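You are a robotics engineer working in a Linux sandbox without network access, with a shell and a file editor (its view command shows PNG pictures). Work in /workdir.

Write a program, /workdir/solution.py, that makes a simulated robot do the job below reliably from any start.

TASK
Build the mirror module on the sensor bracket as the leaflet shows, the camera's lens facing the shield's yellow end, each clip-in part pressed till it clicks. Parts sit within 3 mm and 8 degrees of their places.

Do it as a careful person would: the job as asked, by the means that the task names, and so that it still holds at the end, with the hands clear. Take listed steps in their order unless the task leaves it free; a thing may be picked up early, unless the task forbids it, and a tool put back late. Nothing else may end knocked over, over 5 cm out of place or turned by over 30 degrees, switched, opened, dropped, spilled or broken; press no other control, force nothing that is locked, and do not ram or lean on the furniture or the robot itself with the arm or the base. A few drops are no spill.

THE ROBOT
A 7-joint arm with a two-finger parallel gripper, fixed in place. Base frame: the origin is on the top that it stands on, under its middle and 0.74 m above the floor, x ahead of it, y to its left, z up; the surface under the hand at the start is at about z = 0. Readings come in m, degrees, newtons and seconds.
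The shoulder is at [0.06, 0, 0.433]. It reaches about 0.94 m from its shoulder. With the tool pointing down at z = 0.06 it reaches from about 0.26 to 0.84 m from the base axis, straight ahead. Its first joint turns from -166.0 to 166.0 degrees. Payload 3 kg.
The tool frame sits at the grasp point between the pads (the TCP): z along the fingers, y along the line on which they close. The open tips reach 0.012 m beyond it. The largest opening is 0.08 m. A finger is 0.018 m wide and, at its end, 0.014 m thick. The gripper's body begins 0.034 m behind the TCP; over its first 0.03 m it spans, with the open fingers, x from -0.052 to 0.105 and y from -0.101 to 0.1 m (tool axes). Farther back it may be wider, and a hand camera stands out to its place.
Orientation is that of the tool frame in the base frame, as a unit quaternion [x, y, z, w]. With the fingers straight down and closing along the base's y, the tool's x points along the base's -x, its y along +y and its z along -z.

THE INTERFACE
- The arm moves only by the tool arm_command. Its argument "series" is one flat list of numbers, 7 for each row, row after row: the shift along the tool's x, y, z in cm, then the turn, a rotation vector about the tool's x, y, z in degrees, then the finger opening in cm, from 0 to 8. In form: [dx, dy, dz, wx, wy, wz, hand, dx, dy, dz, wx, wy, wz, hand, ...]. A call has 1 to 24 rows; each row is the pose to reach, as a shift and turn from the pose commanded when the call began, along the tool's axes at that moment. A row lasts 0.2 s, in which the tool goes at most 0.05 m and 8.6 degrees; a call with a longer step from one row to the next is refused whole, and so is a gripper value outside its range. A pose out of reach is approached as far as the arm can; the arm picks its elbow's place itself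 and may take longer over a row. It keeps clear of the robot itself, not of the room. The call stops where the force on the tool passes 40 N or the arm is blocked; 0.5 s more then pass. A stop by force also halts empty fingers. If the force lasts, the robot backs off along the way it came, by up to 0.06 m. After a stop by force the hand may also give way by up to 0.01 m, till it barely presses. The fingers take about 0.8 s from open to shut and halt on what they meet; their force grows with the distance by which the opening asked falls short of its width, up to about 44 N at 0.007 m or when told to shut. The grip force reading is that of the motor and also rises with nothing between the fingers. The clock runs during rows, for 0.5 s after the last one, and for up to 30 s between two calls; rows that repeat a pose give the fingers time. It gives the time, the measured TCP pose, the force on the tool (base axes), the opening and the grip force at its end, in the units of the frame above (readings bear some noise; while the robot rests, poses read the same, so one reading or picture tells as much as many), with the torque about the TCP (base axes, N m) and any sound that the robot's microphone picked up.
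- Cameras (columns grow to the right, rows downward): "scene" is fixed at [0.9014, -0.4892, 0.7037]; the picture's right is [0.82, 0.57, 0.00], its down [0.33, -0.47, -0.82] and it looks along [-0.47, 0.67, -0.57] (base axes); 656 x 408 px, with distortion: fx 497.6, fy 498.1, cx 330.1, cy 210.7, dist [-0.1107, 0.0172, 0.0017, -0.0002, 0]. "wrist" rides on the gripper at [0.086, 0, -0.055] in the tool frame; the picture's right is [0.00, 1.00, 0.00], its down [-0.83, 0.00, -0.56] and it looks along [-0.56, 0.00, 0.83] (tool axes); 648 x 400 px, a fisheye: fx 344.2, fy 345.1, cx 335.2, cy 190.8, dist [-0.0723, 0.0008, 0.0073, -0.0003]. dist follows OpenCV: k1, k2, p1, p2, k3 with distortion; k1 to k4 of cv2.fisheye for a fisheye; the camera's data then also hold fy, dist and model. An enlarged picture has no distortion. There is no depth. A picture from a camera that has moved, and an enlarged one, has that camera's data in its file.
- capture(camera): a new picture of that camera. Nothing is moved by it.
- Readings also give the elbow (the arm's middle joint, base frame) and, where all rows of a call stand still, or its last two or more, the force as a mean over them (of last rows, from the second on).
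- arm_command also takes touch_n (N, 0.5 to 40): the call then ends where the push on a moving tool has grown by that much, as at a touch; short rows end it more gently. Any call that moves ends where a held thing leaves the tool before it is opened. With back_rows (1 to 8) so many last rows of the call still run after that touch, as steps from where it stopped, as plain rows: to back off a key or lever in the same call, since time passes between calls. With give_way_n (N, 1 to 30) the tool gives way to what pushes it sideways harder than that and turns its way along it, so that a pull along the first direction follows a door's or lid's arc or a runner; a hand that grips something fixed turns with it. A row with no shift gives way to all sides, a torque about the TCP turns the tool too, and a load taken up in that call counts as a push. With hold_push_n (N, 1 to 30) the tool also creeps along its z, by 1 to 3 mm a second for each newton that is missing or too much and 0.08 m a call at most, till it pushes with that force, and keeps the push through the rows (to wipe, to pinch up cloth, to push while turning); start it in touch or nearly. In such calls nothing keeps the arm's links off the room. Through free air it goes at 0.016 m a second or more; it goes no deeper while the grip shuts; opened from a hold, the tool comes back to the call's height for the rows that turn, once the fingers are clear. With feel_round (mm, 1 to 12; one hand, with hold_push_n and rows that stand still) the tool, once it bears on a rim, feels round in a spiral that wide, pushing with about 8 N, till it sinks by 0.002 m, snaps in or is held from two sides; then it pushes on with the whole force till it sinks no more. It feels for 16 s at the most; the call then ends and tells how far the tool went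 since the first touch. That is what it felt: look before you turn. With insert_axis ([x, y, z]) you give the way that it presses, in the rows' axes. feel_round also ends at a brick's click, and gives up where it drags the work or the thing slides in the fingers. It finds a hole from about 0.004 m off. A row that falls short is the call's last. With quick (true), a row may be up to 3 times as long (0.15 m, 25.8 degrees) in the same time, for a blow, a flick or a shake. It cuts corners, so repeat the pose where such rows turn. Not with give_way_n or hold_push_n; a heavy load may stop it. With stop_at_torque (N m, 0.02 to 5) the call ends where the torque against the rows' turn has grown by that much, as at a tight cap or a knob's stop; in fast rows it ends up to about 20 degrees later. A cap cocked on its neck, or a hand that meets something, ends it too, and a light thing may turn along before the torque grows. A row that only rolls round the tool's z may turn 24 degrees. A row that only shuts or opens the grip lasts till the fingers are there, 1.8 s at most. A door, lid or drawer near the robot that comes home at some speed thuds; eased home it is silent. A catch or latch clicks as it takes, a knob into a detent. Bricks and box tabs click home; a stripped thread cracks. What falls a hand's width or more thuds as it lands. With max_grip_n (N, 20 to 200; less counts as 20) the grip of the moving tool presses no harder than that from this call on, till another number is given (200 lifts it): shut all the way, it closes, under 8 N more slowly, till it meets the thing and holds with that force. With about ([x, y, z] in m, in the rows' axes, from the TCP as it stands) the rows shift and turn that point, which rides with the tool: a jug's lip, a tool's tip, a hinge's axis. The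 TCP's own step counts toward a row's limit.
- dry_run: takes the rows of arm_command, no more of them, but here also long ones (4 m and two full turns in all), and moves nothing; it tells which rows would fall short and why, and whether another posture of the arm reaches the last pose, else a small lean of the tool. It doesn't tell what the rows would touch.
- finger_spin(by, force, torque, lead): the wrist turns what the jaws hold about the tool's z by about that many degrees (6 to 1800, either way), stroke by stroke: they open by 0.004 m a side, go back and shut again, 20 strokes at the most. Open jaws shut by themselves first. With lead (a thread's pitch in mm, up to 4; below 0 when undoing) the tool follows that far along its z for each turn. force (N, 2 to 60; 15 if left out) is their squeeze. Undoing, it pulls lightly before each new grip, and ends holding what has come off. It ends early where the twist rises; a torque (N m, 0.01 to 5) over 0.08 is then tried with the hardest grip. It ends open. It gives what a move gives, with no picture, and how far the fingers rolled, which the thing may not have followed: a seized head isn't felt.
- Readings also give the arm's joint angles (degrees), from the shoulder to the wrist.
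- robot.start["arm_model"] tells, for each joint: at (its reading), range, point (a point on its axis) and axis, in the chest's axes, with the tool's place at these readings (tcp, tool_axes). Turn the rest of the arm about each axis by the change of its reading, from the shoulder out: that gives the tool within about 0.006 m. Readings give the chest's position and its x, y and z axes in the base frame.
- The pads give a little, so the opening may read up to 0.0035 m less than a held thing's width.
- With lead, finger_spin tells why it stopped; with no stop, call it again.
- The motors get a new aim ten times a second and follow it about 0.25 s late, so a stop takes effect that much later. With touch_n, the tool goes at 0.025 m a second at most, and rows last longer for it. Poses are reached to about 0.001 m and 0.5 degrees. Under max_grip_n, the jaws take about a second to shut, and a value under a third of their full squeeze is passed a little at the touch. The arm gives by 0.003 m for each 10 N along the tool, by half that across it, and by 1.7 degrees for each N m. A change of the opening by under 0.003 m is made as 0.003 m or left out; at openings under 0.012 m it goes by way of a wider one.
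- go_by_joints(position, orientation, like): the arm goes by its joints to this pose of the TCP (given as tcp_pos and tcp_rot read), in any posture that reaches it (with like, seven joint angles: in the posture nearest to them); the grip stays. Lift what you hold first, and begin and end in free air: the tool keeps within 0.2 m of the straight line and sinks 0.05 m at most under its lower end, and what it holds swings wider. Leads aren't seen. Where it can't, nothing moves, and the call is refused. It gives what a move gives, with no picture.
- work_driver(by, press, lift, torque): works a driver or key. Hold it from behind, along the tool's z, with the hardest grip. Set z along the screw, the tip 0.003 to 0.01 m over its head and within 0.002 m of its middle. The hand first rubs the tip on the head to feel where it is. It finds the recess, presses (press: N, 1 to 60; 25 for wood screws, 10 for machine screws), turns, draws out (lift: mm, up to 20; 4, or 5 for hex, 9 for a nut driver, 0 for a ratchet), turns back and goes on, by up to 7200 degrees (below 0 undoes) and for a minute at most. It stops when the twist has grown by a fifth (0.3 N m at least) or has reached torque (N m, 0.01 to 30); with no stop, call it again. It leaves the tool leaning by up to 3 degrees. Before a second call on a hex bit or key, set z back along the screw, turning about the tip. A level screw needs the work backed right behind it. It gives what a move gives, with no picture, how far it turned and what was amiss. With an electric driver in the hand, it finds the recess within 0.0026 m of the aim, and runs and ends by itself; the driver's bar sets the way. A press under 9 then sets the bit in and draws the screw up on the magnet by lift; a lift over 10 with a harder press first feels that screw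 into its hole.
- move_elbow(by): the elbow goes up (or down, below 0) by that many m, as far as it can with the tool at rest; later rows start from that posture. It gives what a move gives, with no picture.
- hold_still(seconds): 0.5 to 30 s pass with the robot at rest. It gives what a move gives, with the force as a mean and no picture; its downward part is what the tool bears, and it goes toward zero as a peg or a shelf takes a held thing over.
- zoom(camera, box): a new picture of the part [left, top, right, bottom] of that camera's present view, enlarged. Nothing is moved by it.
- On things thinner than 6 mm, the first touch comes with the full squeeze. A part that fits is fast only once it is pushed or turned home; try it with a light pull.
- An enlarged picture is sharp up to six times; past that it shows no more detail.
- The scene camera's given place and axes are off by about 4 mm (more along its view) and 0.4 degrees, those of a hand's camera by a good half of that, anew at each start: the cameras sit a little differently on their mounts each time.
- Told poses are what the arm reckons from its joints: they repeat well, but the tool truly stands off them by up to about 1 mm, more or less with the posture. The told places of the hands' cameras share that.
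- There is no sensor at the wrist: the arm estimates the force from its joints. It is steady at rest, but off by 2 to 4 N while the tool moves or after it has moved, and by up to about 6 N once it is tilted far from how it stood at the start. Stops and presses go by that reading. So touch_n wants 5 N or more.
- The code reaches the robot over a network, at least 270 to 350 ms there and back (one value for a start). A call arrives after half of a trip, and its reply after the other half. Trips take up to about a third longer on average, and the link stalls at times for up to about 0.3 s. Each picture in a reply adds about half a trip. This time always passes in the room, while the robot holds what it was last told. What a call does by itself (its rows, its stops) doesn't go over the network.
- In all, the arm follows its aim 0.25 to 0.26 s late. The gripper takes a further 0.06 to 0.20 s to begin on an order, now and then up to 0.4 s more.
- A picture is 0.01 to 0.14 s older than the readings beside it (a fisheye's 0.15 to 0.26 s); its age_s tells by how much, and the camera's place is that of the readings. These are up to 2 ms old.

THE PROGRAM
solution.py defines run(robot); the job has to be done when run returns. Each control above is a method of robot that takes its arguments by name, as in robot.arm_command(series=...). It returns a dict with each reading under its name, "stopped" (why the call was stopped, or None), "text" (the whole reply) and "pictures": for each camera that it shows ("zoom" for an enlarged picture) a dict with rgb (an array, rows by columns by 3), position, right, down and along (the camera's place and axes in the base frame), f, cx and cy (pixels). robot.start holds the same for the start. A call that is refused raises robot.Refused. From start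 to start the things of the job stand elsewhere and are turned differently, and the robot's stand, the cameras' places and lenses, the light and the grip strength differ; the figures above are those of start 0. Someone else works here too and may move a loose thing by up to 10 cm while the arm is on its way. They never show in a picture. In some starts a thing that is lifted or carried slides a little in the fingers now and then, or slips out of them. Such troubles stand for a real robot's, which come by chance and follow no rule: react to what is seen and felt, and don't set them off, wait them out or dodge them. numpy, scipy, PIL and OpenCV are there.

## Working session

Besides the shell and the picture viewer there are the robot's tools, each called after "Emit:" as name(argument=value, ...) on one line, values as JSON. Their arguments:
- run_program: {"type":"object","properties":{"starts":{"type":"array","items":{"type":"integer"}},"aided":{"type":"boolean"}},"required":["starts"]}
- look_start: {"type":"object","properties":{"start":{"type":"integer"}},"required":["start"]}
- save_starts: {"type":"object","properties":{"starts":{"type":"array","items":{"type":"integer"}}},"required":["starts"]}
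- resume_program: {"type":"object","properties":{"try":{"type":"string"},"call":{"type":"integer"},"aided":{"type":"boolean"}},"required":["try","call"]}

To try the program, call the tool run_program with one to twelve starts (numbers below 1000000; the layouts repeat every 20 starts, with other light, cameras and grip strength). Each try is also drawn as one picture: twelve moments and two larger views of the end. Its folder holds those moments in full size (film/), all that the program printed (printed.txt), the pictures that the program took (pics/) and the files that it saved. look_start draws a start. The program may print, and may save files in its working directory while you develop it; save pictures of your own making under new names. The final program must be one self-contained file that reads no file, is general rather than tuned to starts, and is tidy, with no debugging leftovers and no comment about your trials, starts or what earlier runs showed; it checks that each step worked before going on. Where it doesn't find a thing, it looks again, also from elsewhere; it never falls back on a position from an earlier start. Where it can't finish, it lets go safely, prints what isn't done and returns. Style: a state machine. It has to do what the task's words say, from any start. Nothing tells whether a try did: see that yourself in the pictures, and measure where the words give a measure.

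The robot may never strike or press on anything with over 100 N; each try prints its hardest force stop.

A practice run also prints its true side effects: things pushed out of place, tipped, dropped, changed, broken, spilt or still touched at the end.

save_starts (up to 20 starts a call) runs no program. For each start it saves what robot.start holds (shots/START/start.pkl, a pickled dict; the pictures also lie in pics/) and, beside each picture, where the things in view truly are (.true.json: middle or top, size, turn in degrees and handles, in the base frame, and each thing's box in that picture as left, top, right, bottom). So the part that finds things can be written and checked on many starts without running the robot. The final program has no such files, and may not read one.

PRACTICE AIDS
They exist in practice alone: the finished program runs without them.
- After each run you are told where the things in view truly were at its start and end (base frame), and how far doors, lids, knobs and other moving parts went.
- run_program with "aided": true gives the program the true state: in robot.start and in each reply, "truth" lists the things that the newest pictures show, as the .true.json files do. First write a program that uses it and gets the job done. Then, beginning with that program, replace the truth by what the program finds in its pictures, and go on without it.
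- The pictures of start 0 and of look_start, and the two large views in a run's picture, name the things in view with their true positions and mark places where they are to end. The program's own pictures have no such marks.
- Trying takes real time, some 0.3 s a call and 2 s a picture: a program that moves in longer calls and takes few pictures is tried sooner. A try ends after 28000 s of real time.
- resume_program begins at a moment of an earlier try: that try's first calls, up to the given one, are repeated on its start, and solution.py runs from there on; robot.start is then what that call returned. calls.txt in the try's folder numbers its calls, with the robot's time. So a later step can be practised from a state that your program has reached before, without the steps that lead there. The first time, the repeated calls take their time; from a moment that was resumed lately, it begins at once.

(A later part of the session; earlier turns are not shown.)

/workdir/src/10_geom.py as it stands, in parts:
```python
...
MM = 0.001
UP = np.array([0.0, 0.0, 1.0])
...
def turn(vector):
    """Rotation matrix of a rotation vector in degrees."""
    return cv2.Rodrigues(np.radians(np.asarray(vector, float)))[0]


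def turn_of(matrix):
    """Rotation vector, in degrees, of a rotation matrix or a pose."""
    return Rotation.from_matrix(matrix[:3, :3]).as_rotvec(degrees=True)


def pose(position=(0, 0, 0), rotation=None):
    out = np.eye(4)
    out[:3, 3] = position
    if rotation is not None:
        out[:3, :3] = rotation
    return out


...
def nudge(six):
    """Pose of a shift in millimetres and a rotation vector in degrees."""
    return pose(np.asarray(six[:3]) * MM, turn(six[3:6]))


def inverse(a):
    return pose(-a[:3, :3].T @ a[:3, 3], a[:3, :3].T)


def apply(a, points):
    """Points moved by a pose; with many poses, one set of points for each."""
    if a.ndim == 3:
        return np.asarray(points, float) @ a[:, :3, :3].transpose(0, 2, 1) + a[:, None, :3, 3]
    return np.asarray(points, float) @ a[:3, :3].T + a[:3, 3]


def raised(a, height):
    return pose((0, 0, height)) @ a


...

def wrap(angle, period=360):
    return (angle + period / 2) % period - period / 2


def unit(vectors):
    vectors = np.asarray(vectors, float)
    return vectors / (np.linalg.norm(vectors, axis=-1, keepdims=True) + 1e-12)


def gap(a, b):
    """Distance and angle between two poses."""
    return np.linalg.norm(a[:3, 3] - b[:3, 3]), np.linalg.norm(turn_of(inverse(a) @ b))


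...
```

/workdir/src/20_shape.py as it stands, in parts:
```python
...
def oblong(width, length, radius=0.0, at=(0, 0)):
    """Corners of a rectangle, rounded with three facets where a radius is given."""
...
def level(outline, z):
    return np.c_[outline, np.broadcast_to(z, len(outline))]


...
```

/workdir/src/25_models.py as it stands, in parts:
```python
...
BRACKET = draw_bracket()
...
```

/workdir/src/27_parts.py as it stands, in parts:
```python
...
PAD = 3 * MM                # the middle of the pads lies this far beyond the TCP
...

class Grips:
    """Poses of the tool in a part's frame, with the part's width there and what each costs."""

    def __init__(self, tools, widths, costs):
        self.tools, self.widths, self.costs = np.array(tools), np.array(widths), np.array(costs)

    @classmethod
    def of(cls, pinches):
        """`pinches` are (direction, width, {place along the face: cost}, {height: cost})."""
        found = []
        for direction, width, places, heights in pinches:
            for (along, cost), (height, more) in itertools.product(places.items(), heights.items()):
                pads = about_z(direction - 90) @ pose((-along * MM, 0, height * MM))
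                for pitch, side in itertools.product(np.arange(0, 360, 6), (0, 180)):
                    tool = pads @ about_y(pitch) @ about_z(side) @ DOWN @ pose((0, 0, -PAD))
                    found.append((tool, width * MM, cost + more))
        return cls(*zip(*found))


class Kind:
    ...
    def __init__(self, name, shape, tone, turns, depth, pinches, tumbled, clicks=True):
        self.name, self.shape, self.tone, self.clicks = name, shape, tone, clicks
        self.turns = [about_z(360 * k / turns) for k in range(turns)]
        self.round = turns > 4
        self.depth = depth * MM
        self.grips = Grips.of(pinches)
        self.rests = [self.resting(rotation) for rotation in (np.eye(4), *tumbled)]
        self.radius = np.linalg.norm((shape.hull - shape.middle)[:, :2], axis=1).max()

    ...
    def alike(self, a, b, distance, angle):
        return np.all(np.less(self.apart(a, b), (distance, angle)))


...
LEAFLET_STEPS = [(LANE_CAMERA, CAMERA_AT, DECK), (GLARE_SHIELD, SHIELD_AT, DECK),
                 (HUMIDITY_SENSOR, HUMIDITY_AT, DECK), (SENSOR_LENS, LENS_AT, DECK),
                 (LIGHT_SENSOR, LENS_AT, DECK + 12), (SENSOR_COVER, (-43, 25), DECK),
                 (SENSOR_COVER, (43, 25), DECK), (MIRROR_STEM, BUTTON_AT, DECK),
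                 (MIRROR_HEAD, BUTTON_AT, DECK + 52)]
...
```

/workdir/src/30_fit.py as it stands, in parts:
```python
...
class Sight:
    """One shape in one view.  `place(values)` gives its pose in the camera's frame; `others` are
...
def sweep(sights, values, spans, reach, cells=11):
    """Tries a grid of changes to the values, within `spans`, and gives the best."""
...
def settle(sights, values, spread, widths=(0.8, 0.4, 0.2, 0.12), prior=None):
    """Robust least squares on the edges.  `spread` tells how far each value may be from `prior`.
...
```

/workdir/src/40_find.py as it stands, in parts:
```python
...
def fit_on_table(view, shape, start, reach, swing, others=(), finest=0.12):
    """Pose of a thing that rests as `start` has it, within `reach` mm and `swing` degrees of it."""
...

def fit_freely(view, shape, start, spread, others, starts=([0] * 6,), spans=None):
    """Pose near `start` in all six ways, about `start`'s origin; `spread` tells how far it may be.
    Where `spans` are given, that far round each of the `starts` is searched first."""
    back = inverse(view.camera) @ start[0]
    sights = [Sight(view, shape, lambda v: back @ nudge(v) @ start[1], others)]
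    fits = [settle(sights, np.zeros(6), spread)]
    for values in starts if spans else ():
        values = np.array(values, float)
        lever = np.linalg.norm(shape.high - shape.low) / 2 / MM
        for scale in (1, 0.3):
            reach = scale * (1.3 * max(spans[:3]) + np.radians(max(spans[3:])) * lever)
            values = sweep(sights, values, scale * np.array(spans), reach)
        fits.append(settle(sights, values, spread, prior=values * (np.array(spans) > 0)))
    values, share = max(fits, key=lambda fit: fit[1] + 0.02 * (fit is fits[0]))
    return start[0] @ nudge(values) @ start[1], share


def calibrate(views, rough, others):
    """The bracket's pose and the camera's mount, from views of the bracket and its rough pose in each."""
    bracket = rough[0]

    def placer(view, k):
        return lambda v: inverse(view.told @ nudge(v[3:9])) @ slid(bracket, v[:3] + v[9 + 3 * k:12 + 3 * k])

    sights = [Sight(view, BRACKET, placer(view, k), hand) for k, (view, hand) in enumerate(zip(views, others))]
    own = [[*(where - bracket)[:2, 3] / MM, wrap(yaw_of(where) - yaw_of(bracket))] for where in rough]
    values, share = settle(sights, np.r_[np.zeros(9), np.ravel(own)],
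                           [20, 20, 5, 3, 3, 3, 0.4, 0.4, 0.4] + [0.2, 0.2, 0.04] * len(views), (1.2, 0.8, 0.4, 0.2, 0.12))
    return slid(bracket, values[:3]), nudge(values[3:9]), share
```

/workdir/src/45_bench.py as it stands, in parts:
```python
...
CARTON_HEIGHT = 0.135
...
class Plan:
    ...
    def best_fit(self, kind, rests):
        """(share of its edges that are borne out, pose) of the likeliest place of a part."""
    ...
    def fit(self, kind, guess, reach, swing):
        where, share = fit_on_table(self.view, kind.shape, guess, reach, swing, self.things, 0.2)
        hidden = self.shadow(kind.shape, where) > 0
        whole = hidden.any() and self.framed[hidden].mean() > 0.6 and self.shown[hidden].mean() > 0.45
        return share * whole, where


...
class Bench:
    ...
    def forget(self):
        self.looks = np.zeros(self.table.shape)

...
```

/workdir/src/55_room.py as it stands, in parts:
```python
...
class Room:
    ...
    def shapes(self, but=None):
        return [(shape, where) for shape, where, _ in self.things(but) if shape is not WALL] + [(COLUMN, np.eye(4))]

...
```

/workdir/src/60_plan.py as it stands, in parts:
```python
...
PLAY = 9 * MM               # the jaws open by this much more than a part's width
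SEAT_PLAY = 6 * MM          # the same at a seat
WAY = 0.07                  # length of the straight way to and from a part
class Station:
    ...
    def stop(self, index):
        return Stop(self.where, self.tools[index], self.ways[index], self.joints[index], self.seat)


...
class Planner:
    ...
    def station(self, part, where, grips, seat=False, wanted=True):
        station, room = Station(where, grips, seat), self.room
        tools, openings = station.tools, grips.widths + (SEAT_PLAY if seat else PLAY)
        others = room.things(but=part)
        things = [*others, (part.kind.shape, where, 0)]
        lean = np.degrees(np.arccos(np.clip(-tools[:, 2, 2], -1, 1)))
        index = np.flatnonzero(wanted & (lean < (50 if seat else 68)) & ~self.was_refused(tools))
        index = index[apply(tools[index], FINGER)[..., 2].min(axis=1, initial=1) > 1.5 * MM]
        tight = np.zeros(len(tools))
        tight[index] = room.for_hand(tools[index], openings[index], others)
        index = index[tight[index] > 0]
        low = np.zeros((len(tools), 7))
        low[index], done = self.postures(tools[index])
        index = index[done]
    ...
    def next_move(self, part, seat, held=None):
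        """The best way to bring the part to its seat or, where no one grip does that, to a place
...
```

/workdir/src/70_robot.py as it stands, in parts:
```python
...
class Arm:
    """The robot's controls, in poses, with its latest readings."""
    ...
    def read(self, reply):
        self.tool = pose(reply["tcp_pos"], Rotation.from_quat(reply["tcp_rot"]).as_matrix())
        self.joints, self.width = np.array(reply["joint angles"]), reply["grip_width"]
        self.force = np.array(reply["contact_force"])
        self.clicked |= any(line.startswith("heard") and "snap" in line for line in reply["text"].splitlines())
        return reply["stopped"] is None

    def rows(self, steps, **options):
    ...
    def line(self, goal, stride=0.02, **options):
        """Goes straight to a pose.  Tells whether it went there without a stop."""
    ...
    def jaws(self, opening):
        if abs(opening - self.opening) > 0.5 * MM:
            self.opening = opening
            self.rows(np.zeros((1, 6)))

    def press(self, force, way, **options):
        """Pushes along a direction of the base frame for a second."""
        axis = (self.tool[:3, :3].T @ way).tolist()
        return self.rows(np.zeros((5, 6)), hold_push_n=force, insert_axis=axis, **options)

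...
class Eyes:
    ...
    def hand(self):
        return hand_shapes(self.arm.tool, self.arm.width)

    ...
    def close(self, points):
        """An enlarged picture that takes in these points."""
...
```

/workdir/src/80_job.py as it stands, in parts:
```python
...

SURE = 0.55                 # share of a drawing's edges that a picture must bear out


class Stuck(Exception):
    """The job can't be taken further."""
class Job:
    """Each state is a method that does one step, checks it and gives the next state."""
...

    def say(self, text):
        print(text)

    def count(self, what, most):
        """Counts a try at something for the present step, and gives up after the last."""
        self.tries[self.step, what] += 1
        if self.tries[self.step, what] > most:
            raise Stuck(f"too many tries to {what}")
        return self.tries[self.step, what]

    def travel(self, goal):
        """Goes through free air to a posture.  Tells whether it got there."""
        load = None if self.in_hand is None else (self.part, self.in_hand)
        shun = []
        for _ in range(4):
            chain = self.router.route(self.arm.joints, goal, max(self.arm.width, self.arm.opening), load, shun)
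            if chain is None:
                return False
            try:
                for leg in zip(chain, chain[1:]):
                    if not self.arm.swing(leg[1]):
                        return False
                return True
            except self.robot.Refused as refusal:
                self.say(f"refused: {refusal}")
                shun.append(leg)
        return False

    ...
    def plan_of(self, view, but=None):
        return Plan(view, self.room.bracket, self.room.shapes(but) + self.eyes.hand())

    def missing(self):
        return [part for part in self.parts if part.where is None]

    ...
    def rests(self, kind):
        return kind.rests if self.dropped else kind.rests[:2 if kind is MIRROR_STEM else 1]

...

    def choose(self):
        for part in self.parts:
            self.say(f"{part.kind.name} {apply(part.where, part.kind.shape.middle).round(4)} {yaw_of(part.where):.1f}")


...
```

View /workdir/pics/v.png

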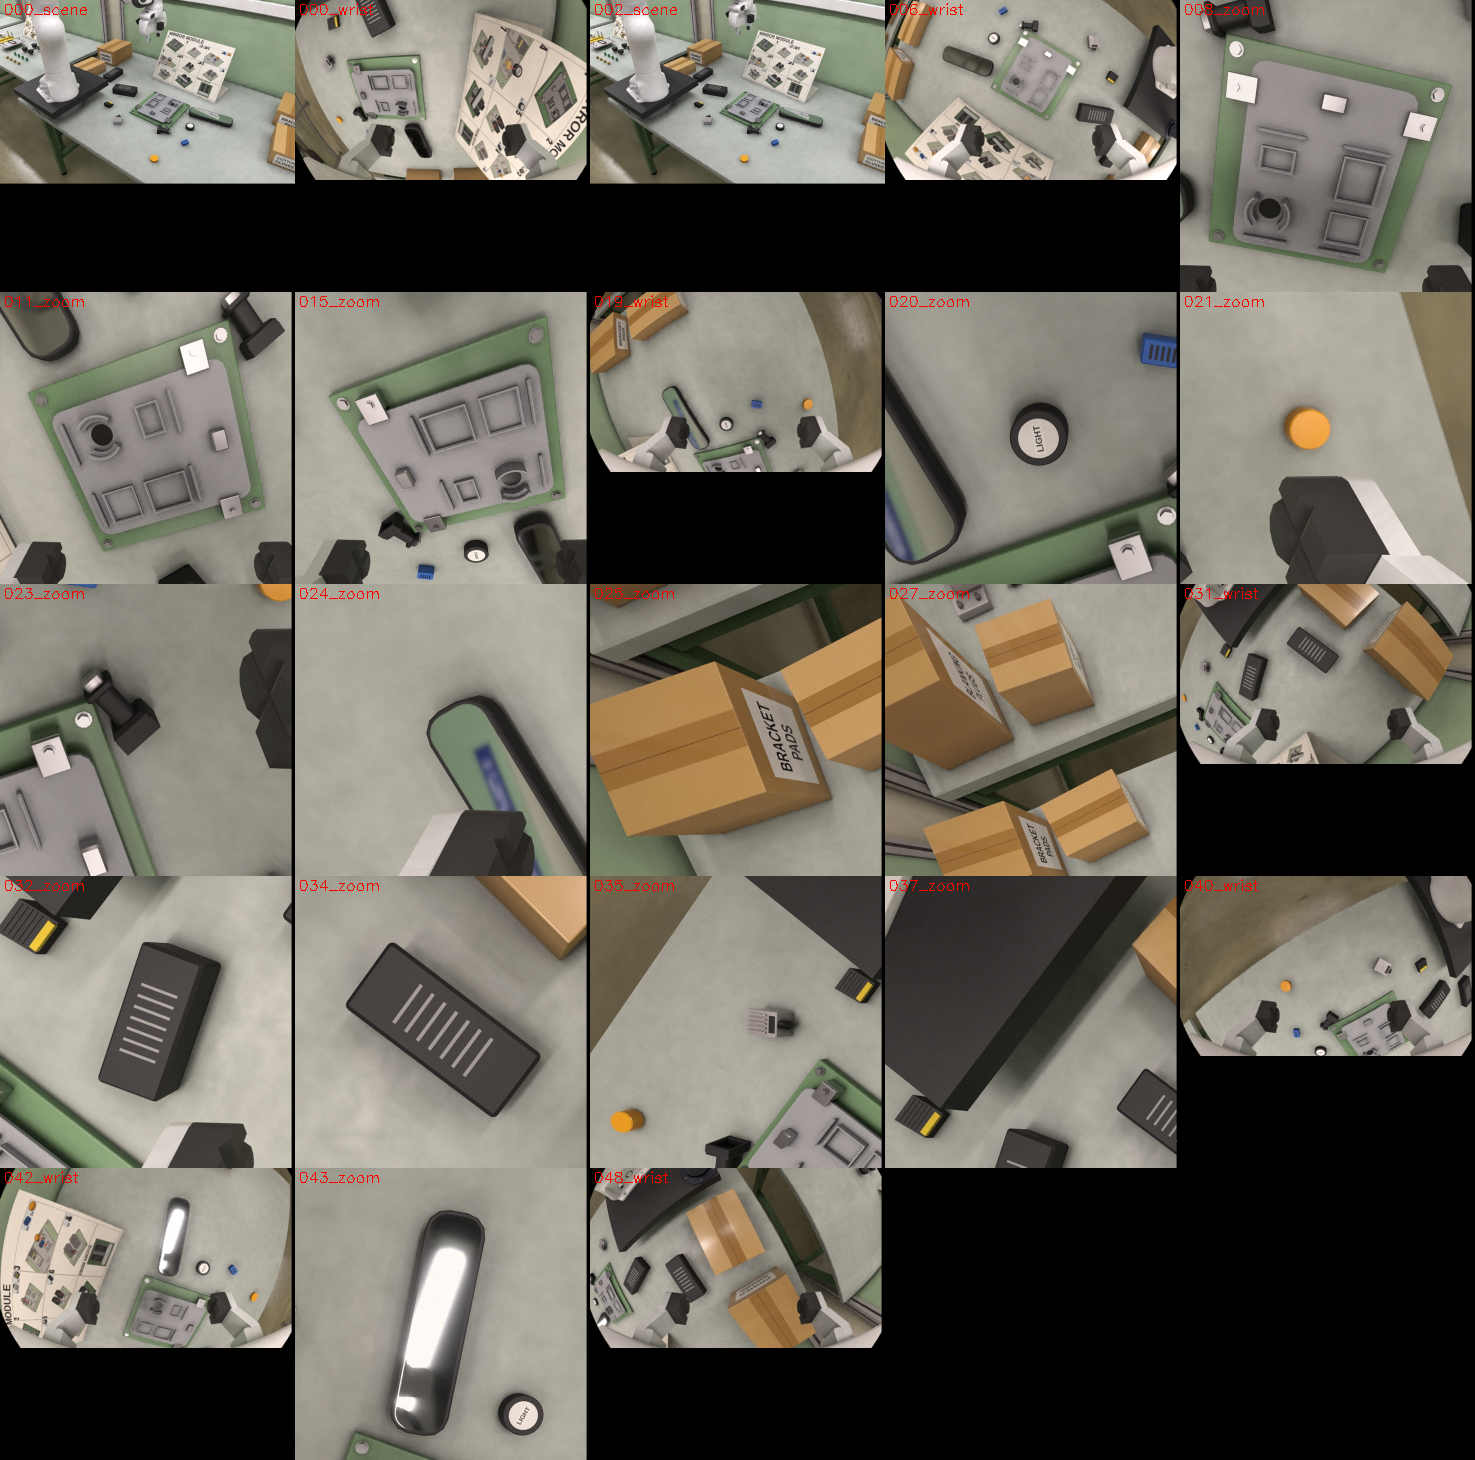

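```bash
cd /workdir; ls runs/008_start0; sed -n 1,200p dev/x1.py | head -90; head -c 4500 runs/008_start0/printed.txt
```

```text
calls.txt
film
film.png
pics
printed.txt
solution.py


def run(robot):
    import time
    st=robot.start; T0=pose(st['tcp_pos'],Rotation.from_quat(st['tcp_rot']).as_matrix())
    for T in [pose((.4,0,.05))@DOWN, pose((.2087,.1465,.0185))@about_z(90)@DOWN, pose((.2087,.1465,.0185))@DOWN,pose((.205,0,.09))@DOWN,pose((.205,0,.09))@about_z(90)@DOWN,pose((.87,0,.02))@DOWN,pose((.3,-.3,.05))@about_z(180)@DOWN,pose((0,-.3,.05))@about_z(135)@DOWN]:
        D=inverse(T0)@T
        r=robot.dry_run(series=[float(x) for x in (*D[:3,3]*100,*turn_of(D),5)])
        print({k:v for k,v in r.items() if k not in ('pictures',)})
camera at [331.6  81.3  21.3] [-1.0, -0.3, -0.5] [0.07, -0.1, -0.1] 0.0499 0.1 None []
shut [331.8  80.8  21.2] [-1.0, -1.0, -1.0] [0.14, -0.15, -0.14] 0.0352 43.2 None ['mean force: [-0.63, -0.68, -0.5]']
lift [331.   80.6 141.3] [1.2, 0.1, -1.8] [-0.03, 0.07, -0.06] 0.0352 44.0 None []
hover [397.8 272.2  54.8] [-0.5, 1.1, -2.7] [-0.13, -0.11, -0.03] 0.0352 43.8 None []
   target [397.7 272.9  43. ]
touch [397.2 273.2  47.7] [-0.7, -0.9, -2.4] [0.09, -0.1, -0.21] 0.0352 43.6 stopped in row 5: the force on the tool changed by as much as was asked; the commanded pose now lies on the row's line, as far along as the tool got ["stopped in row 5: the force on the tool changed by as much as was asked; the commanded pose now lies on the row's line, as far along as the tool got"]
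push8 [397.1 273.2  47.6] [-2.5, -2.4, 6.1] [-0.03, -0.11, -0.22] 0.0352 44.4 None ['mean force: [-3.74, -3.25, 6.53]']
push14 [396.9 273.   46.3] [-0.8, -0.8, -1.6] [-0.08, -0.02, -0.13] 0.0352 44.3 None ['mean force: [-6.08, -4.84, 12.17]']
push20 [396.8 272.7  43.2] [-5.6, -4.8, 18.2] [-0.14, 0.13, -0.03] 0.0352 44.2 None ['mean force: [-5.48, -4.59, 18.56]', 'heard: snap']
push26 [396.8 272.7  43.2] [-6.9, -5.7, 24.2] [-0.14, 0.15, -0.05] 0.0352 43.5 None ['mean force: [-7.04, -5.86, 24.84]']
push30 [396.8 272.7  43.2] [-7.5, -6.1, 27.5] [-0.15, 0.17, -0.07] 0.0352 44.4 None ['mean force: [-7.98, -6.64, 28.71]']
open [396.8 272.7  43.1] [0.2, 0.5, 0.1] [-0.14, -0.03, -0.03] 0.0422 0.1 None ['mean force: [0.12, 0.34, 0.12]']
shield at [212.2 148.7  69.8] [0.0, -0.5, -0.8] [0.1, 0.03, -0.08] 0.0502 0.0 None ["out of reach, approached as far as the arm can: row 1 (row 1: the arm would meet the robot's body; short by 0.017 m and 0.0 degrees)"]
shut [212.2 148.7  69.8] [0.2, -0.4, -0.8] [0.09, 0.06, -0.07] 0.0 30.7 None ['mean force: [0.06, -0.36, -0.83]']
lift [209.5 146.1 138.4] [-0.8, 0.3, -1.3] [-0.02, -0.16, -0.09] 0.0 30.3 None []
hover [397.7 330.4  52.5] [1.4, 0.5, -0.5] [-0.05, 0.13, -0.04] 0.0 30.3 None []
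   target [397.7 329.9  40.5]
touch [397.5 329.9  37.3] [1.3, 0.1, -2.5] [0.04, 0.04, 0.04] 0.0 30.4 None []
push8 [397.4 329.7  34.6] [0.4, 0.1, 0.0] [-0.02, 0.15, -0.04] 0.0 0.2 stopped in row 3: the force on the tool passed its limit at 40 N (the readings are from after the stop); the commanded pose is now the measured one ['mean force: [0.16, -0.91, 2.1]', 'stops so far: 1, the hardest at 40 N', 'stopped in row 3: the force on the tool passed its limit at 40 N (the readings are from after the stop); the commanded pose is now the measured one']
push14 [397.6 329.8  34.2] [-3.3, -3.5, 13.9] [-0.22, 0.16, -0.11] 0.0 0.2 None ['mean force: [-3.42, -3.42, 13.61]', 'stops so far: 1, the hardest at 40 N']
push20 [397.6 329.8  34.2] [-4.7, -4.7, 19.2] [-0.28, 0.17, -0.13] 0.0 0.3 None ['mean force: [-4.84, -4.87, 19.41]', 'stops so far: 1, the hardest at 40 N']
push26 [397.6 329.9  34.2] [-6.6, -6.9, 27.2] [-0.29, 0.21, -0.12] 0.0 0.1 None ['mean force: [-6.5, -6.51, 25.8]', 'stops so far: 1, the hardest at 40 N']
push30 [397.6 329.9  34.2] [-7.7, -7.5, 30.0] [-0.32, 0.21, -0.13] 0.0 0.7 None ['mean force: [-7.51, -7.49, 29.7]', 'stops so far: 1, the hardest at 40 N']
open [396.9 329.9  34.3] [-3.8, 1.3, -4.1] [-0.37, -1.55, -0.24] 0.008 0.0 None ['mean force: [-2.28, 1.1, -1.83]', 'stops so far: 1, the hardest at 40 N']
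hum at [397.  329.7  34.5] [-1.7, 1.9, -2.6] [0.02, -0.14, -0.14] 0.008 0.1 stopped in row 3: the force on the tool passed its limit at 46 N (the readings are from after the stop); the commanded pose is now the measured one ['stops so far: 6, the hardest at 54 N', 'stopped in row 3: the force on the tool passed its limit at 46 N (the readings are from after the stop); the commanded pose is now the measured one']
shut [397.2 329.4  34.4] [-0.2, 0.2, -2.0] [-0.02, -0.06, -0.14] 0.0 9.5 None ['mean force: [-0.33, 0.37, -2.01]', 'stops so far: 6, the hardest at 54 N']
lift [402.2 323.   37.4] [-1.5, 0.5, -2.9] [-0.03, -0.06, -0.11] 0.0 9.4 stopped in row 3: the force on the tool passed its limit at 59 N (the readings are from after the stop); the commanded pose is now the measured one ['stops so far: 7, the hardest at 59 N', 'stopped in row 3: the force on the tool passed its limit at 59 N (the readings are from after the stop); the commanded pose is now the measured one']
hover [483.4 266.7  54.3] [0.2, 0.4, -2.5] [-0.07, -0.02, -0.18] 0.0 9.6 None ['stops so far: 7, the hardest at 59 N']
   target [483.7 266.9  41.5]
touch [48
```

```bash
cd /workdir; grep -n "def run" runs/008_start0/solution.py; awk '/^def run/{f=1} f' runs/008_start0/solution.py | head -70; tail -c 3800 runs/008_start0/printed.txt | cut -c1-130
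```

```text
47:def run(robot):
def run(robot):
    a=Arm(robot)
    def say(tag,r):
        extra=[l for l in r['text'].split('\n') if not re.match(r"(t:|tcp_|contact_f|torque|grip_w|gripper_f|joint|elbow|chest)",l)]
        print(tag,np.round(a.p*1000,1),r['contact_force'],r['torque'],r['grip_width'],r['gripper_force'],r['stopped'],extra)
    def jump(p,R,yaw):
        az=np.degrees(np.arctan2(p[1],p[0]-.06)); q7=(az-yaw+45+180)%360-180-45
        a.upd(robot.go_by_joints(position=[float(x) for x in p],orientation=Rot.from_matrix(R).as_quat().tolist(),like=[az,10,0,130,0,40,q7]))
    def exact(p,R):
        for _ in range(2): r=a.move(p,R,hold=1,step=0.02)
        return r
    B=np.array([440.7,274.9,22])
    jobs=[('camera',(331.4,80.5),32.5+90,21,36,(-43,-2,0),90),('shield',(208.7,146.5),-179.3-90,18.5,36,(-43,55,0),-90),
      ('hum',(650.8,139.1),-118.6+180,19.5,18,(43,-8,0),0),('lens',(592.5,-4),0,15,32,(43,48,0),0),('light',(623.4,239.1),30,15,40,(43,48,12),0),
      ('cover',(199.5,287.1),-71.1+90,30,56,(-43,25,0),90),('cover',(24,380),93,30,56,(43,25,0),90)]
    for n,xy,yaw,gz,w,seat,yaw2 in jobs:
      try:
        if n=='shield': yaw,yaw2=-179.3+90+360,90
        R=Rz(yaw)@DOWN; p=np.array([*xy,gz])/1000
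        jump(p+[0.03*(n=='shield'),0.02*(n=='shield'),0.13],R,yaw); a.move(p+[0,0,0.04],R,hand=(w+14)/10)
        say(n+' at',exact(p,R)); a.hand=0
        say('shut',a.upd(robot.arm_command(series=[0,0,0,0,0,0,0])))
        say('lift',a.move(p+[0,0,0.12],R))
        R=Rz(yaw2)@DOWN; p=(B+seat+[0,0,gz])/1000
        jump(p+[0,0,0.1],R,yaw2); hv=0.04 if n=='cover' else 0.022 if n=='lens' else 0.012
        say('hover',exact(p+[0,0,hv],R)); print('   target',p*1000)
        robot.zoom(camera='wrist',box=[135,0,535,400])
        say('touch',a.move(p-[0,0,0.003],R,step=0.003,touch_n=6,hold=0))
        for f in (8,14,20,26,30):
            r=a.upd(robot.arm_command(series=[0,0,0,0,0,0,0]*5,hold_push_n=f)); say(f'push{f}',r)
            if 'click' in r['text']: break
        a.hand=(w+6)/10
        say('open',a.upd(robot.arm_command(series=[0,0,0,0,0,0,a.hand])))
        a.move(p+[0,0,0.1],R)
        robot.zoom(camera='wrist',box=[185,50,485,350])
      except robot.Refused as e: print('REFUSED',e)
 far: 7, the hardest at 59 N']
shut [199.6 287.1  29.3] [0.9, 0.3, -1.2] [0.05, -0.05, -0.11] 0.0554 43.3 None ['mean force: [0.66, 0.33, -1.36]', 'stops so far:
lift [200.  287.1 150.4] [-0.1, 1.0, -2.2] [0.06, -0.14, -0.05] 0.0554 43.6 None ['stops so far: 7, the hardest at 59 N']
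hover [397.3 300.1  91.9] [0.1, -1.1, -1.1] [0.14, 0.04, -0.05] 0.0554 43.4 None ['stops so far: 7, the hardest at 59 N']
   target [397.7 299.9  52. ]
touch [398.1 299.7  56.9] [-0.4, 1.0, -0.6] [-0.07, 0.04, -0.09] 0.0554 43.4 stopped in row 15: the force on the tool changed by a
push8 [396.8 300.6  52.4] [-3.5, 2.9, 4.6] [0.03, 0.13, -0.28] 0.0554 43.8 None ['mean force: [-2.56, 2.71, 3.44]', 'stops so far:
push14 [396.9 300.5  52.2] [-5.1, 1.2, 13.5] [0.01, 0.29, -0.31] 0.0554 43.9 None ['mean force: [-5.15, 1.27, 12.95]', 'stops so f
push20 [396.6 301.2  51.3] [-2.3, -2.5, 21.3] [-0.1, 0.1, -0.39] 0.0554 44.2 None ['mean force: [-6.76, -0.13, 18.54]', 'heard: sn
push26 [396.6 301.2  50.9] [-11.5, 0.0, 24.8] [0.0, 0.76, -0.29] 0.0554 44.0 None ['mean force: [-8.78, -1.79, 23.99]', 'stops so 
push30 [396.8 301.   50.4] [-6.4, -4.2, 30.6] [-0.12, 0.03, -0.4] 0.0554 43.9 None ['mean force: [-8.83, -2.4, 29.75]', 'stops so 
open [396.7 300.9  50.2] [0.0, -0.2, -1.6] [-0.04, -0.06, -0.09] 0.0624 0.1 None ['mean force: [0.5, 0.04, -1.16]', 'stops so far:
cover at [ 24.  380.   30.1] [0.1, -1.4, -1.3] [0.15, -0.07, -0.09] 0.0704 0.1 None ['stops so far: 7, the hardest at 59 N']
shut [ 24.1 380.1  30.1] [0.7, -1.7, 0.9] [0.13, -0.07, -0.1] 0.0554 44.2 None ['mean force: [0.03, -1.33, -1.12]', 'stops so far:
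lift [ 23.9 380.5 149.6] [0.5, -0.4, -1.7] [0.15, 0.01, -0.06] 0.0554 43.9 None ['stops so far: 7, the hardest at 59 N']
hover [484.2 299.9  92.1] [1.2, -0.3, -2.6] [0.0, 0.22, 0.01] 0.0554 43.9 None ['stops so far: 7, the hardest at 59 N']
   target [483.7 299.9  52. ]
touch [483.8 300.5  57. ] [-0.2, -1.0, -0.6] [0.06, 0.01, -0.05] 0.0554 44.1 stopped in row 14: the force on the tool changed by a
push8 [483.7 300.4  56.8] [-2.9, -2.3, 6.2] [-0.17, 0.18, -0.09] 0.0554 44.3 None ['mean force: [-2.79, -2.71, 6.88]', 'stops so f
push14 [482.8 299.7  52.1] [-5.8, -5.2, 12.1] [-0.48, -0.3, -0.18] 0.0554 43.8 None ['mean force: [-5.3, -2.95, 10.99]', 'heard: s
push20 [482.8 299.8  52.1] [-8.8, -7.7, 18.3] [-0.27, -0.33, -0.05] 0.0554 43.7 None ['mean force: [-9.14, -6.46, 18.89]', 'stops 
push26 [482.8 299.8  52. ] [-11.7, -7.9, 27.3] [0.21, 0.2, 0.1] 0.0554 44.4 None ['mean force: [-11.17, -8.59, 25.54]', 'stops so 
push30 [482.8 299.8  52. ] [-11.9, -8.2, 28.5] [-0.21, 0.05, 0.06] 0.0554 43.9 None ['mean force: [-12.26, -9.28, 28.95]', 'stops 
open [482.7 299.8  51.9] [-1.2, -0.3, -2.0] [-0.03, -0.03, 0.02] 0.0624 0.0 None ['mean force: [-0.93, -0.16, -1.8]', 'stops so fa
```

```bash
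cd /workdir; python3 - <<'E'
p='src/80_job.py'; s=open(p).read()
a=s.index("    def choose(self):")
s=s[:a]+'''    # ............................................................................ fetching a part

    def choose(self):
        """Plans the next move of the part that the leaflet asks for."""
        if self.step == len(LEAFLET_STEPS):
            return self.withdraw
        kind = LEAFLET_STEPS[self.step][0]
        self.count(f"fetch the {kind.name}", 16)
        for self.part in [part for part in self.parts if part.kind is kind and not part.seated]:
            self.move = self.planner.next_move(self.part, self.seat())
            if self.move is not None:
                self.say(f"== {kind.name}: cost {self.move.cost:.1f} w {self.move.width * 1000:.0f} lean {lean_of(self.move.pick.tool):.0f} > {lean_of(self.move.put.tool):.0f} seat {self.move.put.seat}")  #dbg
                return self.approach
        raise Stuck(f"the hand can't get at the {kind.name}")

    def approach(self):
        """Goes to the part and makes sure that it still lies where it was seen."""
        part, pick = self.part, self.move.pick
        self.arm.jaws(self.move.width + PLAY)
        if not self.travel(pick.joints):
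            self.planner.refused.append(pick.tool)
            return self.choose
        if not self.look_again(part):
            return self.search([part])
        grip = Grips([inverse(pick.where) @ pick.tool], [self.move.width], [0])
        station = self.planner.station(part, part.where, grip)
        if np.isinf(station.costs[0]) or not part.kind.alike(pick.where, part.where, 0.008, 6):
            return self.choose
        self.move = self.move._replace(pick=station.stop(0))
        return self.grasp

    def look_again(self, part):
        """Measures a loose part from close by.  Tells whether it was there."""
        kind, before = part.kind, part.where
        round_it = apply(before, kind.shape.middle + (kind.shape.hull - kind.shape.middle) * (1 + 0.02 / kind.radius))
        plan = self.plan_of(self.eyes.close(round_it), but=part)
        spins = kind.round and abs(before[2, 2]) > 0.9
        where, share = fit_on_table(plan.view, kind.shape, before, 6, 0 if spins else 6, plan.things)
        self.say(f"  look {share:.2f} moved {(where - before)[:2, 3] * 1000} {gap(before, where)[1]:.1f}")  #dbg
        if share < SURE:
            share, where = plan.best_fit(kind, self.rests(kind))
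        if share >= SURE:
            part.where = pose(where[:3, 3], before[:3, :3]) if spins and abs(where[2, 2]) > 0.9 else where
        return share >= SURE

    def search(self, parts):
        """Forgets where these parts were and has the survey look for them."""
        self.last_seen = self.arm.tool[:3, 3] * [1, 1, 0] if parts[0].where is None else parts[0].where[:3, 3]
        for part in parts:
            part.where, part.seated = None, False
        self.room.floor = CARTON_HEIGHT
        self.room.bench.forget()
        return self.survey

    def grasp(self):
        """Takes the part and lifts it; the opening tells whether it is held."""
        part, pick, arm = self.part, self.move.pick, self.arm
        above = pose(pick.way) @ pick.tool
        if arm.line(above) and arm.line(pick.tool, touch_n=TOUCH):
            arm.jaws(0)
            self.say(f"  grasp off {(inverse(pick.tool) @ arm.tool)[:3, 3] * 1000} width {arm.width * 1000:.1f}")  #dbg
            if self.holds():
                self.in_hand, part.where = inverse(pick.tool) @ part.where, None
                arm.line(above)
                return self.carry
            arm.jaws(self.move.width + PLAY)
        elif arm.stopped is None:
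            self.planner.refused.append(pick.tool)
        self.say(f"  grasp failed {arm.stopped} {gap(arm.tool, pick.tool)}")  #dbg
        arm.line(above)
        if self.count("grasp", 8) % 2 == 0:
            self.planner.refused.append(pick.tool)
        near = [other for other in self.parts if not other.seated and gap(other.where, part.where)[0] < 0.25]
        return self.search([part, *near])

    def holds(self):
        return -4 * MM < self.arm.width - self.move.width < 1.5 * MM

    def carry(self):
        arrived = self.holds() and self.travel(self.move.put.joints)
        if not self.holds():
            return self.lost
        if not arrived:
            self.planner.refused.append(self.move.put.tool)
            return self.replan
        return self.line_up

    def replan(self):
        """Finds a place for the part as it now sits in the fingers."""
        self.count("carry", 8)
        grip = Grips([inverse(self.in_hand)], [self.move.width], [0])
        move = self.planner.next_move(self.part, self.seat(), grip)
        if move is None:
            raise Stuck(f"there is no place for the {self.part.kind.name}")
        self.move = move
        return self.carry

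    def lost(self):
        self.say(f"  LOST at {self.arm.tool[:3, 3]} {self.arm.stopped}")  #dbg
        self.in_hand, self.dropped = None, True
        self.arm.jaws(0.08)
        return self.search([self.part])

    # ............................................................................ putting it in

    def line_up(self):
        """Holds the part just over its place and measures both in one picture."""
        arm, put, kind = self.arm, self.move.put, self.part.kind
        self.count("line up", 12)
        over = pose(unit(put.way) * (kind.depth * put.seat + 15 * MM)) @ put.where
        arm.line(over @ inverse(self.in_hand), touch_n=TOUCH)
        if not self.holds():
            return self.lost
        around = apply(put.where, level(oblong(0.1, 0.1), 0)) if put.seat else np.zeros((0, 3))
        view = self.eyes.close(np.vstack([apply(arm.tool @ self.in_hand, kind.shape.hull), around]))
        in_hand, share = fit_held(view, kind.shape, arm.tool, self.in_hand, self.eyes.hand())
        self.say(f"  in hand {share:.2f} {(in_hand @ inverse(self.in_hand))[:3, 3] * 1000} {turn_of(in_hand @ inverse(self.in_hand))}")  #dbg
        if share > HELD:
            self.in_hand = in_hand
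        grip = Grips([inverse(self.in_hand)], [self.move.width], [0])
        if np.isinf(self.planner.station(self.part, put.where, grip, put.seat).costs[0]):
            arm.line(pose(put.way) @ put.tool)
            return self.replan
        if not put.seat:
            return self.set_down
        seat, share = self.seat_in(view, put.where, [(kind.shape, arm.tool @ self.in_hand)])
        self.say(f"  seat {share:.2f} {(seat - put.where)[:3, 3] * 1000} {turn_of(seat @ inverse(put.where))}")  #dbg
        return lambda: self.insert(seat)

    def seat_in(self, view, seat, others):
        """A seat's pose as this picture shows it."""
        others = [*others, *self.eyes.hand(), *[(part.kind.shape, part.where) for part in self.parts if part.seated]]
        local = inverse(seat) @ self.room.bracket
        bracket, share = fit_freely(view, BRACKET, (seat, local), (1, 1, 1, 0.15, 0.15, 0.2), others)
        return (bracket @ inverse(local) if share > 0.35 else seat), share

    def insert(self, seat):
        """Lowers the part into its seat and presses it home."""
        arm, kind = self.arm, self.part.kind
        home = seat @ inverse(self.in_hand)
        for height in (4, 2, 1):
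            arm.line(raised(home, kind.depth + height * MM), 0.004, touch_n=TOUCH)
        self.say(f"  over {(arm.tool - home)[:3, 3] * 1000} {turn_of(arm.tool @ inverse(home))}")  #dbg
        arm.clicked = False
        arm.line(home, 0.002, touch_n=6)
        self.say(f"  touch {(arm.tool - home)[:3, 3] * 1000} {arm.force}")  #dbg
        for force in (10, 16, 22, 28, 30):
            if not self.holds():
                return self.lost
            arm.press(force, -UP)
            height = (arm.tool - home)[2, 3]
            self.say(f"  press {force} {(arm.tool - home)[:3, 3] * 1000} {arm.force} {arm.clicked} {arm.stopped}")  #dbg
            if arm.clicked or (not kind.clicks and height < MM):
                return lambda: self.let_go(seat)
            if height > kind.depth - MM > 0:
                break
        arm.line(raised(arm.tool, kind.depth + 10 * MM))
        return self.line_up

    def let_go(self, seat):
        """Opens the jaws, lifts the hand and sees whether the part sits in its place."""
        arm, part, shape = self.arm, self.part, self.part.kind.shape
        arm.jaws(self.move.width + SEAT_PLAY)
        self.in_hand = None
        arm.line(raised(arm.tool, WAY))
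        view = self.eyes.close(np.vstack([apply(seat, shape.hull), apply(seat, level(oblong(0.1, 0.1), 0))]))
        seat = self.seat_in(view, self.move.put.where, [(shape, seat)])[0]
        where, share = fit_freely(view, shape, (seat, np.eye(4)), (0.5, 0.5, 3, 2, 2, 1), self.room.shapes() + self.eyes.hand())
        self.say(f"  check {share:.2f} {(where - seat)[:3, 3] * 1000} {turn_of(inverse(seat) @ where)}")  #dbg
        part.where, part.seated = self.move.put.where, True
        self.step += 1
        return self.choose

    def set_down(self):
        """Puts the part on the bench, to take it again with another grip."""
        arm, put = self.arm, self.move.put
        goal = put.where @ inverse(self.in_hand)
        arm.line(pose(unit(put.way) * 6 * MM) @ goal, touch_n=TOUCH)
        arm.line(raised(goal, -2 * MM), 0.002, touch_n=5)
        self.say(f"  set down {(arm.tool - goal)[:3, 3] * 1000} {arm.force}")  #dbg
        if not self.holds():
            return self.lost
        arm.jaws(self.move.width + PLAY)
        self.part.where, self.in_hand = put.where, None
        arm.line(pose(put.way) @ goal)
        return self.choose

    def withdraw(self):
        self.arm.line(raised(self.arm.tool, 0.08))


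def run(robot):
    Job(robot).run()
'''
s=s.replace('''SURE = 0.55                 # share of a drawing's edges that a picture must bear out
''','''SURE = 0.5                  # share of a drawing's edges that a picture must bear out
HELD = 0.4                  # the same for a part between the fingers
TOUCH = 8                   # newtons that count as a touch
''')
s=s.replace('''    def missing(self):''','''    def seat(self):
        _, at, height = LEAFLET_STEPS[self.step]
        return self.room.bracket @ pose(np.r_[at, height] * MM)

    def missing(self):''')
import re
lines=s.split('\n')
for i,l in enumerate(lines):
    if 'self.say(' in l and '#dbg' not in l: lines[i]=l+'  #dbg'
s='\n'.join(lines)
s=s.replace('''    def say(self, text):
        print(text)

''','')
open(p,'w').write(s)

p='src/70_robot.py'; s=open(p).read()
s=s.replace('''        return reply["stopped"] is None
''','''        self.stopped = reply["stopped"]
        return self.stopped is None
''')
open(p,'w').write(s)

p='src/40_find.py'; s=open(p).read()
a=s.index("\n\ndef fit_freely"); b=s.index("def calibrate")
s=s[:a]+'''
def fit_freely(view, shape, start, spread, others):
    """Pose near `start`, a frame and a pose in it; `spread` tells how far it may shift and turn."""
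    back = inverse(view.camera) @ start[0]
    values, share = settle([Sight(view, shape, lambda v: back @ nudge(v) @ start[1], others)], np.zeros(6), spread)
    return start[0] @ nudge(values) @ start[1], share


def fit_held(view, shape, tool, in_hand, hand):
    """Pose, in the tool's frame, of a part that may have slid or swung between the pads."""
    pads = pose((0, 0, PAD))
    back, start = inverse(view.camera) @ tool @ pads, inverse(pads) @ in_hand
    sights = [Sight(view, shape, lambda v: back @ nudge(v) @ start, hand)]
    lever = np.linalg.norm(shape.high - shape.low) / 2 / MM
    spread = (2, 0.4, 2, 0.6, 3, 0.6)
    fits = [settle(sights, np.zeros(6), spread)]
    for swing in (0, -8, 8, -18, 18):
        values = np.array([0, 0, 2, 0, swing, 0.0])
        for scale in (1, 0.3):
            values = sweep(sights, values, scale * np.array([7, 0, 7, 0, 6, 0]), scale * (9 + 0.1 * lever))
        fits.append(settle(sights, values, spread, prior=values))
    values, share = max(fits, key=lambda fit: fit[1] + 0.02 * (fit is fits[0]))
    return pads @ nudge(values) @ start, share


'''+s[b:]
open(p,'w').write(s)

p='src/27_parts.py'; s=open(p).read()
s=s.replace('''        return cls(*zip(*found))
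''','''        return cls(*zip(*[grip for grip in found if shows_an_end(shape, grip[0])]))
''').replace("def of(cls, pinches):","def of(cls, shape, pinches):").replace("Grips.of(pinches)","Grips.of(shape, pinches)")
s=s.replace('''class Grips:''','''def shows_an_end(shape, tool):
    """Whether the hand's camera sees where a part ends, when it is held like this."""
    points = apply(inverse(tool), shape.hull)
    slant = np.degrees(np.arctan2(0.086 - points[:, 0], points[:, 2] + 0.055))
    return slant.min() > -6 or slant.max() < 72


class Grips:''')
open(p,'w').write(s)

p='src/10_geom.py'; s=open(p).read()
s=s.replace('''def wrap(''','''def lean_of(tools):
    """How far the fingers point away from straight down."""
    return np.degrees(np.arccos(np.clip(-tools[..., 2, 2], -1, 1)))


def wrap(''')
open(p,'w').write(s)
p='src/60_plan.py'; s=open(p).read()
s=s.replace("lean = np.degrees(np.arccos(np.clip(-tools[:, 2, 2], -1, 1)))","lean = lean_of(tools)")
open(p,'w').write(s)
E
cat > dev/log.py <<'E'


import time as _t, traceback as _tb
_log = open("log.txt", "w")
_read = Arm.read
def _read2(self, reply):
    self.t = reply["t"]; self.n = getattr(self, "n", -1) + 1
    extra = [l for l in reply["text"].splitlines() if l.startswith(("heard", "out of", "stopped", "stops"))]
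    for l in extra:
        if not l.startswith("stops so") and "changed by as much" not in l: _log.write(f"      [{self.t:.0f}] {l[:200]}\n")
    return _read(self, reply)
Arm.read = _read2
def _say(self, text):
    _log.write(f"{self.arm.t:4.0f} {text}\n"); _log.flush()
Job.say = _say
np.set_printoptions(precision=2, suppress=True, linewidth=170)
def run(robot):
    job = Job(robot)
    try:
        job.run()
    except Exception:
        _log.write(_tb.format_exc()); print(_tb.format_exc()[-400:])
    print("step", job.step)
    _log.flush()
E
dev/build.sh dev/log.py
```

```text
1800 solution.py
```

Emit:
run_program(starts=[0], aided=true)

```text
start 0: the program ran to its end; ended at 374 s after 191 calls; force stops 0; side effects: none; picture: runs/013_start0/film.png
truly, at the start (base frame, m): sensor lens middle [0.592, -0.004, 0.006], turned 158.0 degrees; glare shield middle [0.208, 0.146, 0.011], turned -179.0 degrees; lane camera middle [0.329, 0.084, 0.011], turned 33.0 degrees; light sensor middle [0.623, 0.239, 0.008], turned -10.0 degrees; humidity sensor middle [0.65, 0.139, 0.009], turned -119.0 degrees; sensor cover middle [0.198, 0.287, 0.018], turned -71.0 degrees; sensor cover middle [0.024, 0.38, 0.018], turned 3.0 degrees; mirror stem middle [0.542, 0.148, 0.012], turned 114.0 degrees; mirror head middle [0.675, 0.349, 0.013], turned -170.0 degrees; leaflet middle [0.442, 0.594, 0.133], turned -4.0 degrees
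truly, at the end (base frame, m): sensor cover middle [0.483, 0.3, 0.04], turned 0.0 degrees; sensor cover middle [0.397, 0.3, 0.04], turned 0.0 degrees; mirror stem middle [0.542, 0.148, 0.012], turned 114.0 degrees; mirror head middle [0.675, 0.349, 0.013], turned -170.0 degrees; leaflet middle [0.442, 0.594, 0.133], turned -4.0 degrees
Traceback (most recent call last):
  File "solution.py", line 1796, in run
    job.run()
    ~~~~~~~^^
  File "solution.py", line 1431, in run
    state = state()
  File "solution.py", line 1597, in choose
    raise Stuck(f"the hand can't get at the {kind.name}")
<run_path>.Stuck: the hand can't get at the mirror stem

step 7
```

```bash
cd /workdir; ls runs/013_start0; sed -n '/==/,$p' runs/013_start0/log.txt | cut -c1-140
```

```text
calls.txt
film
film.png
log.txt
pics
printed.txt
solution.py
  80 == lane camera: cost 1.4 w 36 lean 0 > 0 seat True
  88   look 0.80 moved [-2.68  0.76] 0.7
  96   grasp off [-0.44  0.53  0.  ] width 35.2
 103   in hand 0.76 [ 0.52 -0.49  3.66] [ 0.05  0.61 -0.12]
 103   seat 0.76 [-0.25 -0.18  0.07] [ 0.07 -0.15 -0.06]
 108   over [-0.07 -0.14  7.97] [-0.36  0.1   0.04]
 110   touch [ 0.23 -0.24  1.37] [-0.9 -0.9  0.1]
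 112   press 10 [ 0.43 -0.24  1.17] [-2.7 -1.9  7.8] False None
 114   press 16 [ 0.53 -0.24  1.07] [-4.5 -3.6 15.7] False None
      [115] heard: snap
 115   press 22 [ 0.13 -0.44  0.17] [-5.8 -4.6 20.8] True None
 119   check 0.82 [-0.02 -0.16  0.3 ] [ 0.08  0.07 -0.19]
 119 == glare shield: cost 6.4 w 32 lean 30 > 30 seat False
 129   look 0.58 moved [-4.87  0.19] 0.3
 137   grasp off [ 0.37 -0.26  0.02] width 31.4
      [141] stopped: the held thing left the tool; the commanded pose is now the measured one
 141   LOST at [0.5  0.02 0.08] the held thing left the tool; the commanded pose is now the measured one
 143 survey: 4698 open, worth 0.89, missing ['glare shield']
 149    glare shield=0.98
 149 survey: 2419 open, worth 0.07, missing []
 149 == glare shield: cost 2.0 w 36 lean 12 > 12 seat True
 158   look 0.83 moved [-0.11 -0.57] 0.1
 166   grasp off [-0.12  0.08 -0.2 ] width 35.2
 176   in hand 0.82 [ 0.01 -0.59 -0.73] [ 0.47 -1.13 -0.5 ]
 176   seat 0.78 [-0.    0.25 -0.12] [-0.07 -0.17 -0.01]
 181   over [ 0.26 -0.83  6.3 ] [ 0.21  0.4  -0.02]
 182   touch [-0.04 -0.33  3.6 ] [ 0.6 -0.2 -2.4]
      [184] heard: snap
 184   press 10 [-0.14 -0.13  0.7 ] [-5.3 -5.7  9.8] True None
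 189   check 0.60 [-0.05 -0.23 -0.35] [-0.26  0.13  0.08]
 189 == humidity sensor: cost 0.9 w 18 lean 0 > 0 seat True
 194   look 0.91 moved [-0.17 -0.23] 0.0
 202   grasp off [-0.27  0.25 -0.2 ] width 17.0
 210   in hand 0.87 [ 0.31  0.41 -0.01] [-0.01 -0.41  0.09]
 210   seat 0.74 [-0.2   0.33  0.22] [-0.    0.06 -0.03]
 215   over [-0.11 -0.47  7.29] [-0.22  0.11 -0.38]
 216   touch [-0.31 -0.17  1.19] [-0.1  1.6  0.4]
 218   press 10 [0.09 0.23 0.99] [-3.5 -1.2 10.4] False None
 220   press 16 [0.09 0.33 0.89] [-3.2 -1.  14.7] False None
      [222] heard: snap
 222   press 22 [-0.01  0.03  0.09] [-9.  -5.5 23. ] True None
 226   check 0.95 [-0.18 -0.02  0.43] [-0.13 -0.19  0.17]
 226 == sensor lens: cost 1.0 w 32 lean 0 > 0 seat True
 230   look 0.83 moved [-0.14 -0.  ] 0.4
 238   grasp off [-0.13 -0.25 -0.3 ] width 29.8
 245   in hand 0.78 [0.27 0.6  0.14] [-0.09 -0.08 -0.03]
 245   seat 0.75 [-0.5   0.42 -0.05] [-0.09  0.09 -0.02]
 250   over [ 0.21  0.02 18.8 ] [-0.17 -0.05 -0.27]
 253   touch [-0.39 -0.48  0.3 ] [-0.3  0.1 -2.4]
 255   press 10 [0.71 0.52 0.1 ] [-3.9 -1.5 10.9] False None
 259   check 0.87 [0.17 0.43 0.63] [ 0.09  0.19 -0.03]
 259 == light sensor: cost 0.6 w 40 lean 0 > 0 seat True
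 264   look 0.87 moved [ 0.13 -0.24] 0.5
 271   grasp off [-0.43 -0.08  0.1 ] width 38.7
 279   in hand 0.75 [-0.66  0.53  3.21] [-0.07 -0.09  0.05]
 279   seat 0.73 [-0.12  0.45  0.36] [-0.09  0.08 -0.03]
 283   over [0.65 0.01 7.53] [-0.41 -0.05 -0.  ]
 285   touch [ 0.55 -0.59  2.23] [0.1 1.  0.1]
 287   press 10 [ 0.85 -0.09  1.93] [-2.5 -0.6  9.2] False None
      [289] heard: snap
 289   press 16 [-0.05  0.01  0.83] [-5.3 -3.3 15.2] True None
 292   check 0.85 [-0.02  0.    0.7 ] [-0.35 -0.16 -0.03]
 292 == sensor cover: cost 1.3 w 56 lean 0 > 0 seat True
 295 == sensor cover: cost 1.3 w 56 lean 0 > 0 seat True
 295 == sensor cover: cost 1.5 w 56 lean 0 > 0 seat True
 295 == sensor cover: cost 1.5 w 56 lean 6 > 6 seat True
 295 == sensor cover: cost 1.6 w 56 lean 6 > 6 seat True
 302   look 0.72 moved [-0.58  0.03] 0.1
 310   grasp off [-0.1  -0.42 -0.41] width 55.4
 319   in hand 0.82 [ 0.77 -0.33 -0.25] [ 0.18 -0.2  -0.53]
 319   seat 0.71 [-0.24  0.   -0.02] [ 0.02 -0.07 -0.03]
 324   over [-0.08 -0.14  8.31] [ 0.18 -0.14 -0.1 ]
 326   touch [0.42 0.16 2.11] [-1.   0.4 -1.7]
 327   press 10 [0.42 0.16 1.71] [-4.7 -1.7  9.4] False None
      [329] heard: snap
 329   press 16 [-0.08 -0.14  0.61] [-1.5 -6.9 10.3] True None
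 334   check 0.85 [-0.1  -0.3   0.46] [ 0.03  0.03 -0.  ]
 334 == sensor cover: cost 0.2 w 56 lean 6 > 6 seat True
 340   look 0.89 moved [-1.23 -0.08] 0.0
 340 == sensor cover: cost 0.6 w 56 lean 12 > 12 seat True
 342   look 0.92 moved [-0.39  0.07] 0.0
 350   grasp off [-0.51 -0.03  0.54] width 55.4
 359   in hand 0.92 [ 1.32 -0.7  -1.09] [ 0.17  0.   -0.18]
 359   seat 0.78 [-0.08  0.    0.  ] [ 0. -0. -0.]
 364   over [0.09 0.46 8.9 ] [-0.1   0.26  0.03]
 366   touch [0.09 0.36 1.9 ] [ 1.4  0.4 -0.7]
 368   press 10 [0.29 0.56 1.6 ] [-2.  -2.7  9.9] False None
      [370] heard: snap
 370   press 16 [-0.01  0.06  0.5 ] [-5.5 -6.3 14.9] True None
 374   check 0.87 [-0.14 -0.13  0.75] [0.05 0.09 0.01]
Traceback (most recent call last):
  File "solution.py", line 1796, in run
    job.run()
    ~~~~~~~^^
  File "solution.py", line 1431, in run
    state = state()
  File "solution.py", line 1597, in choose
    raise Stuck(f"the hand can't get at the {kind.name}")
<run_path>.Stuck: the hand can't get at the mirror stem
```

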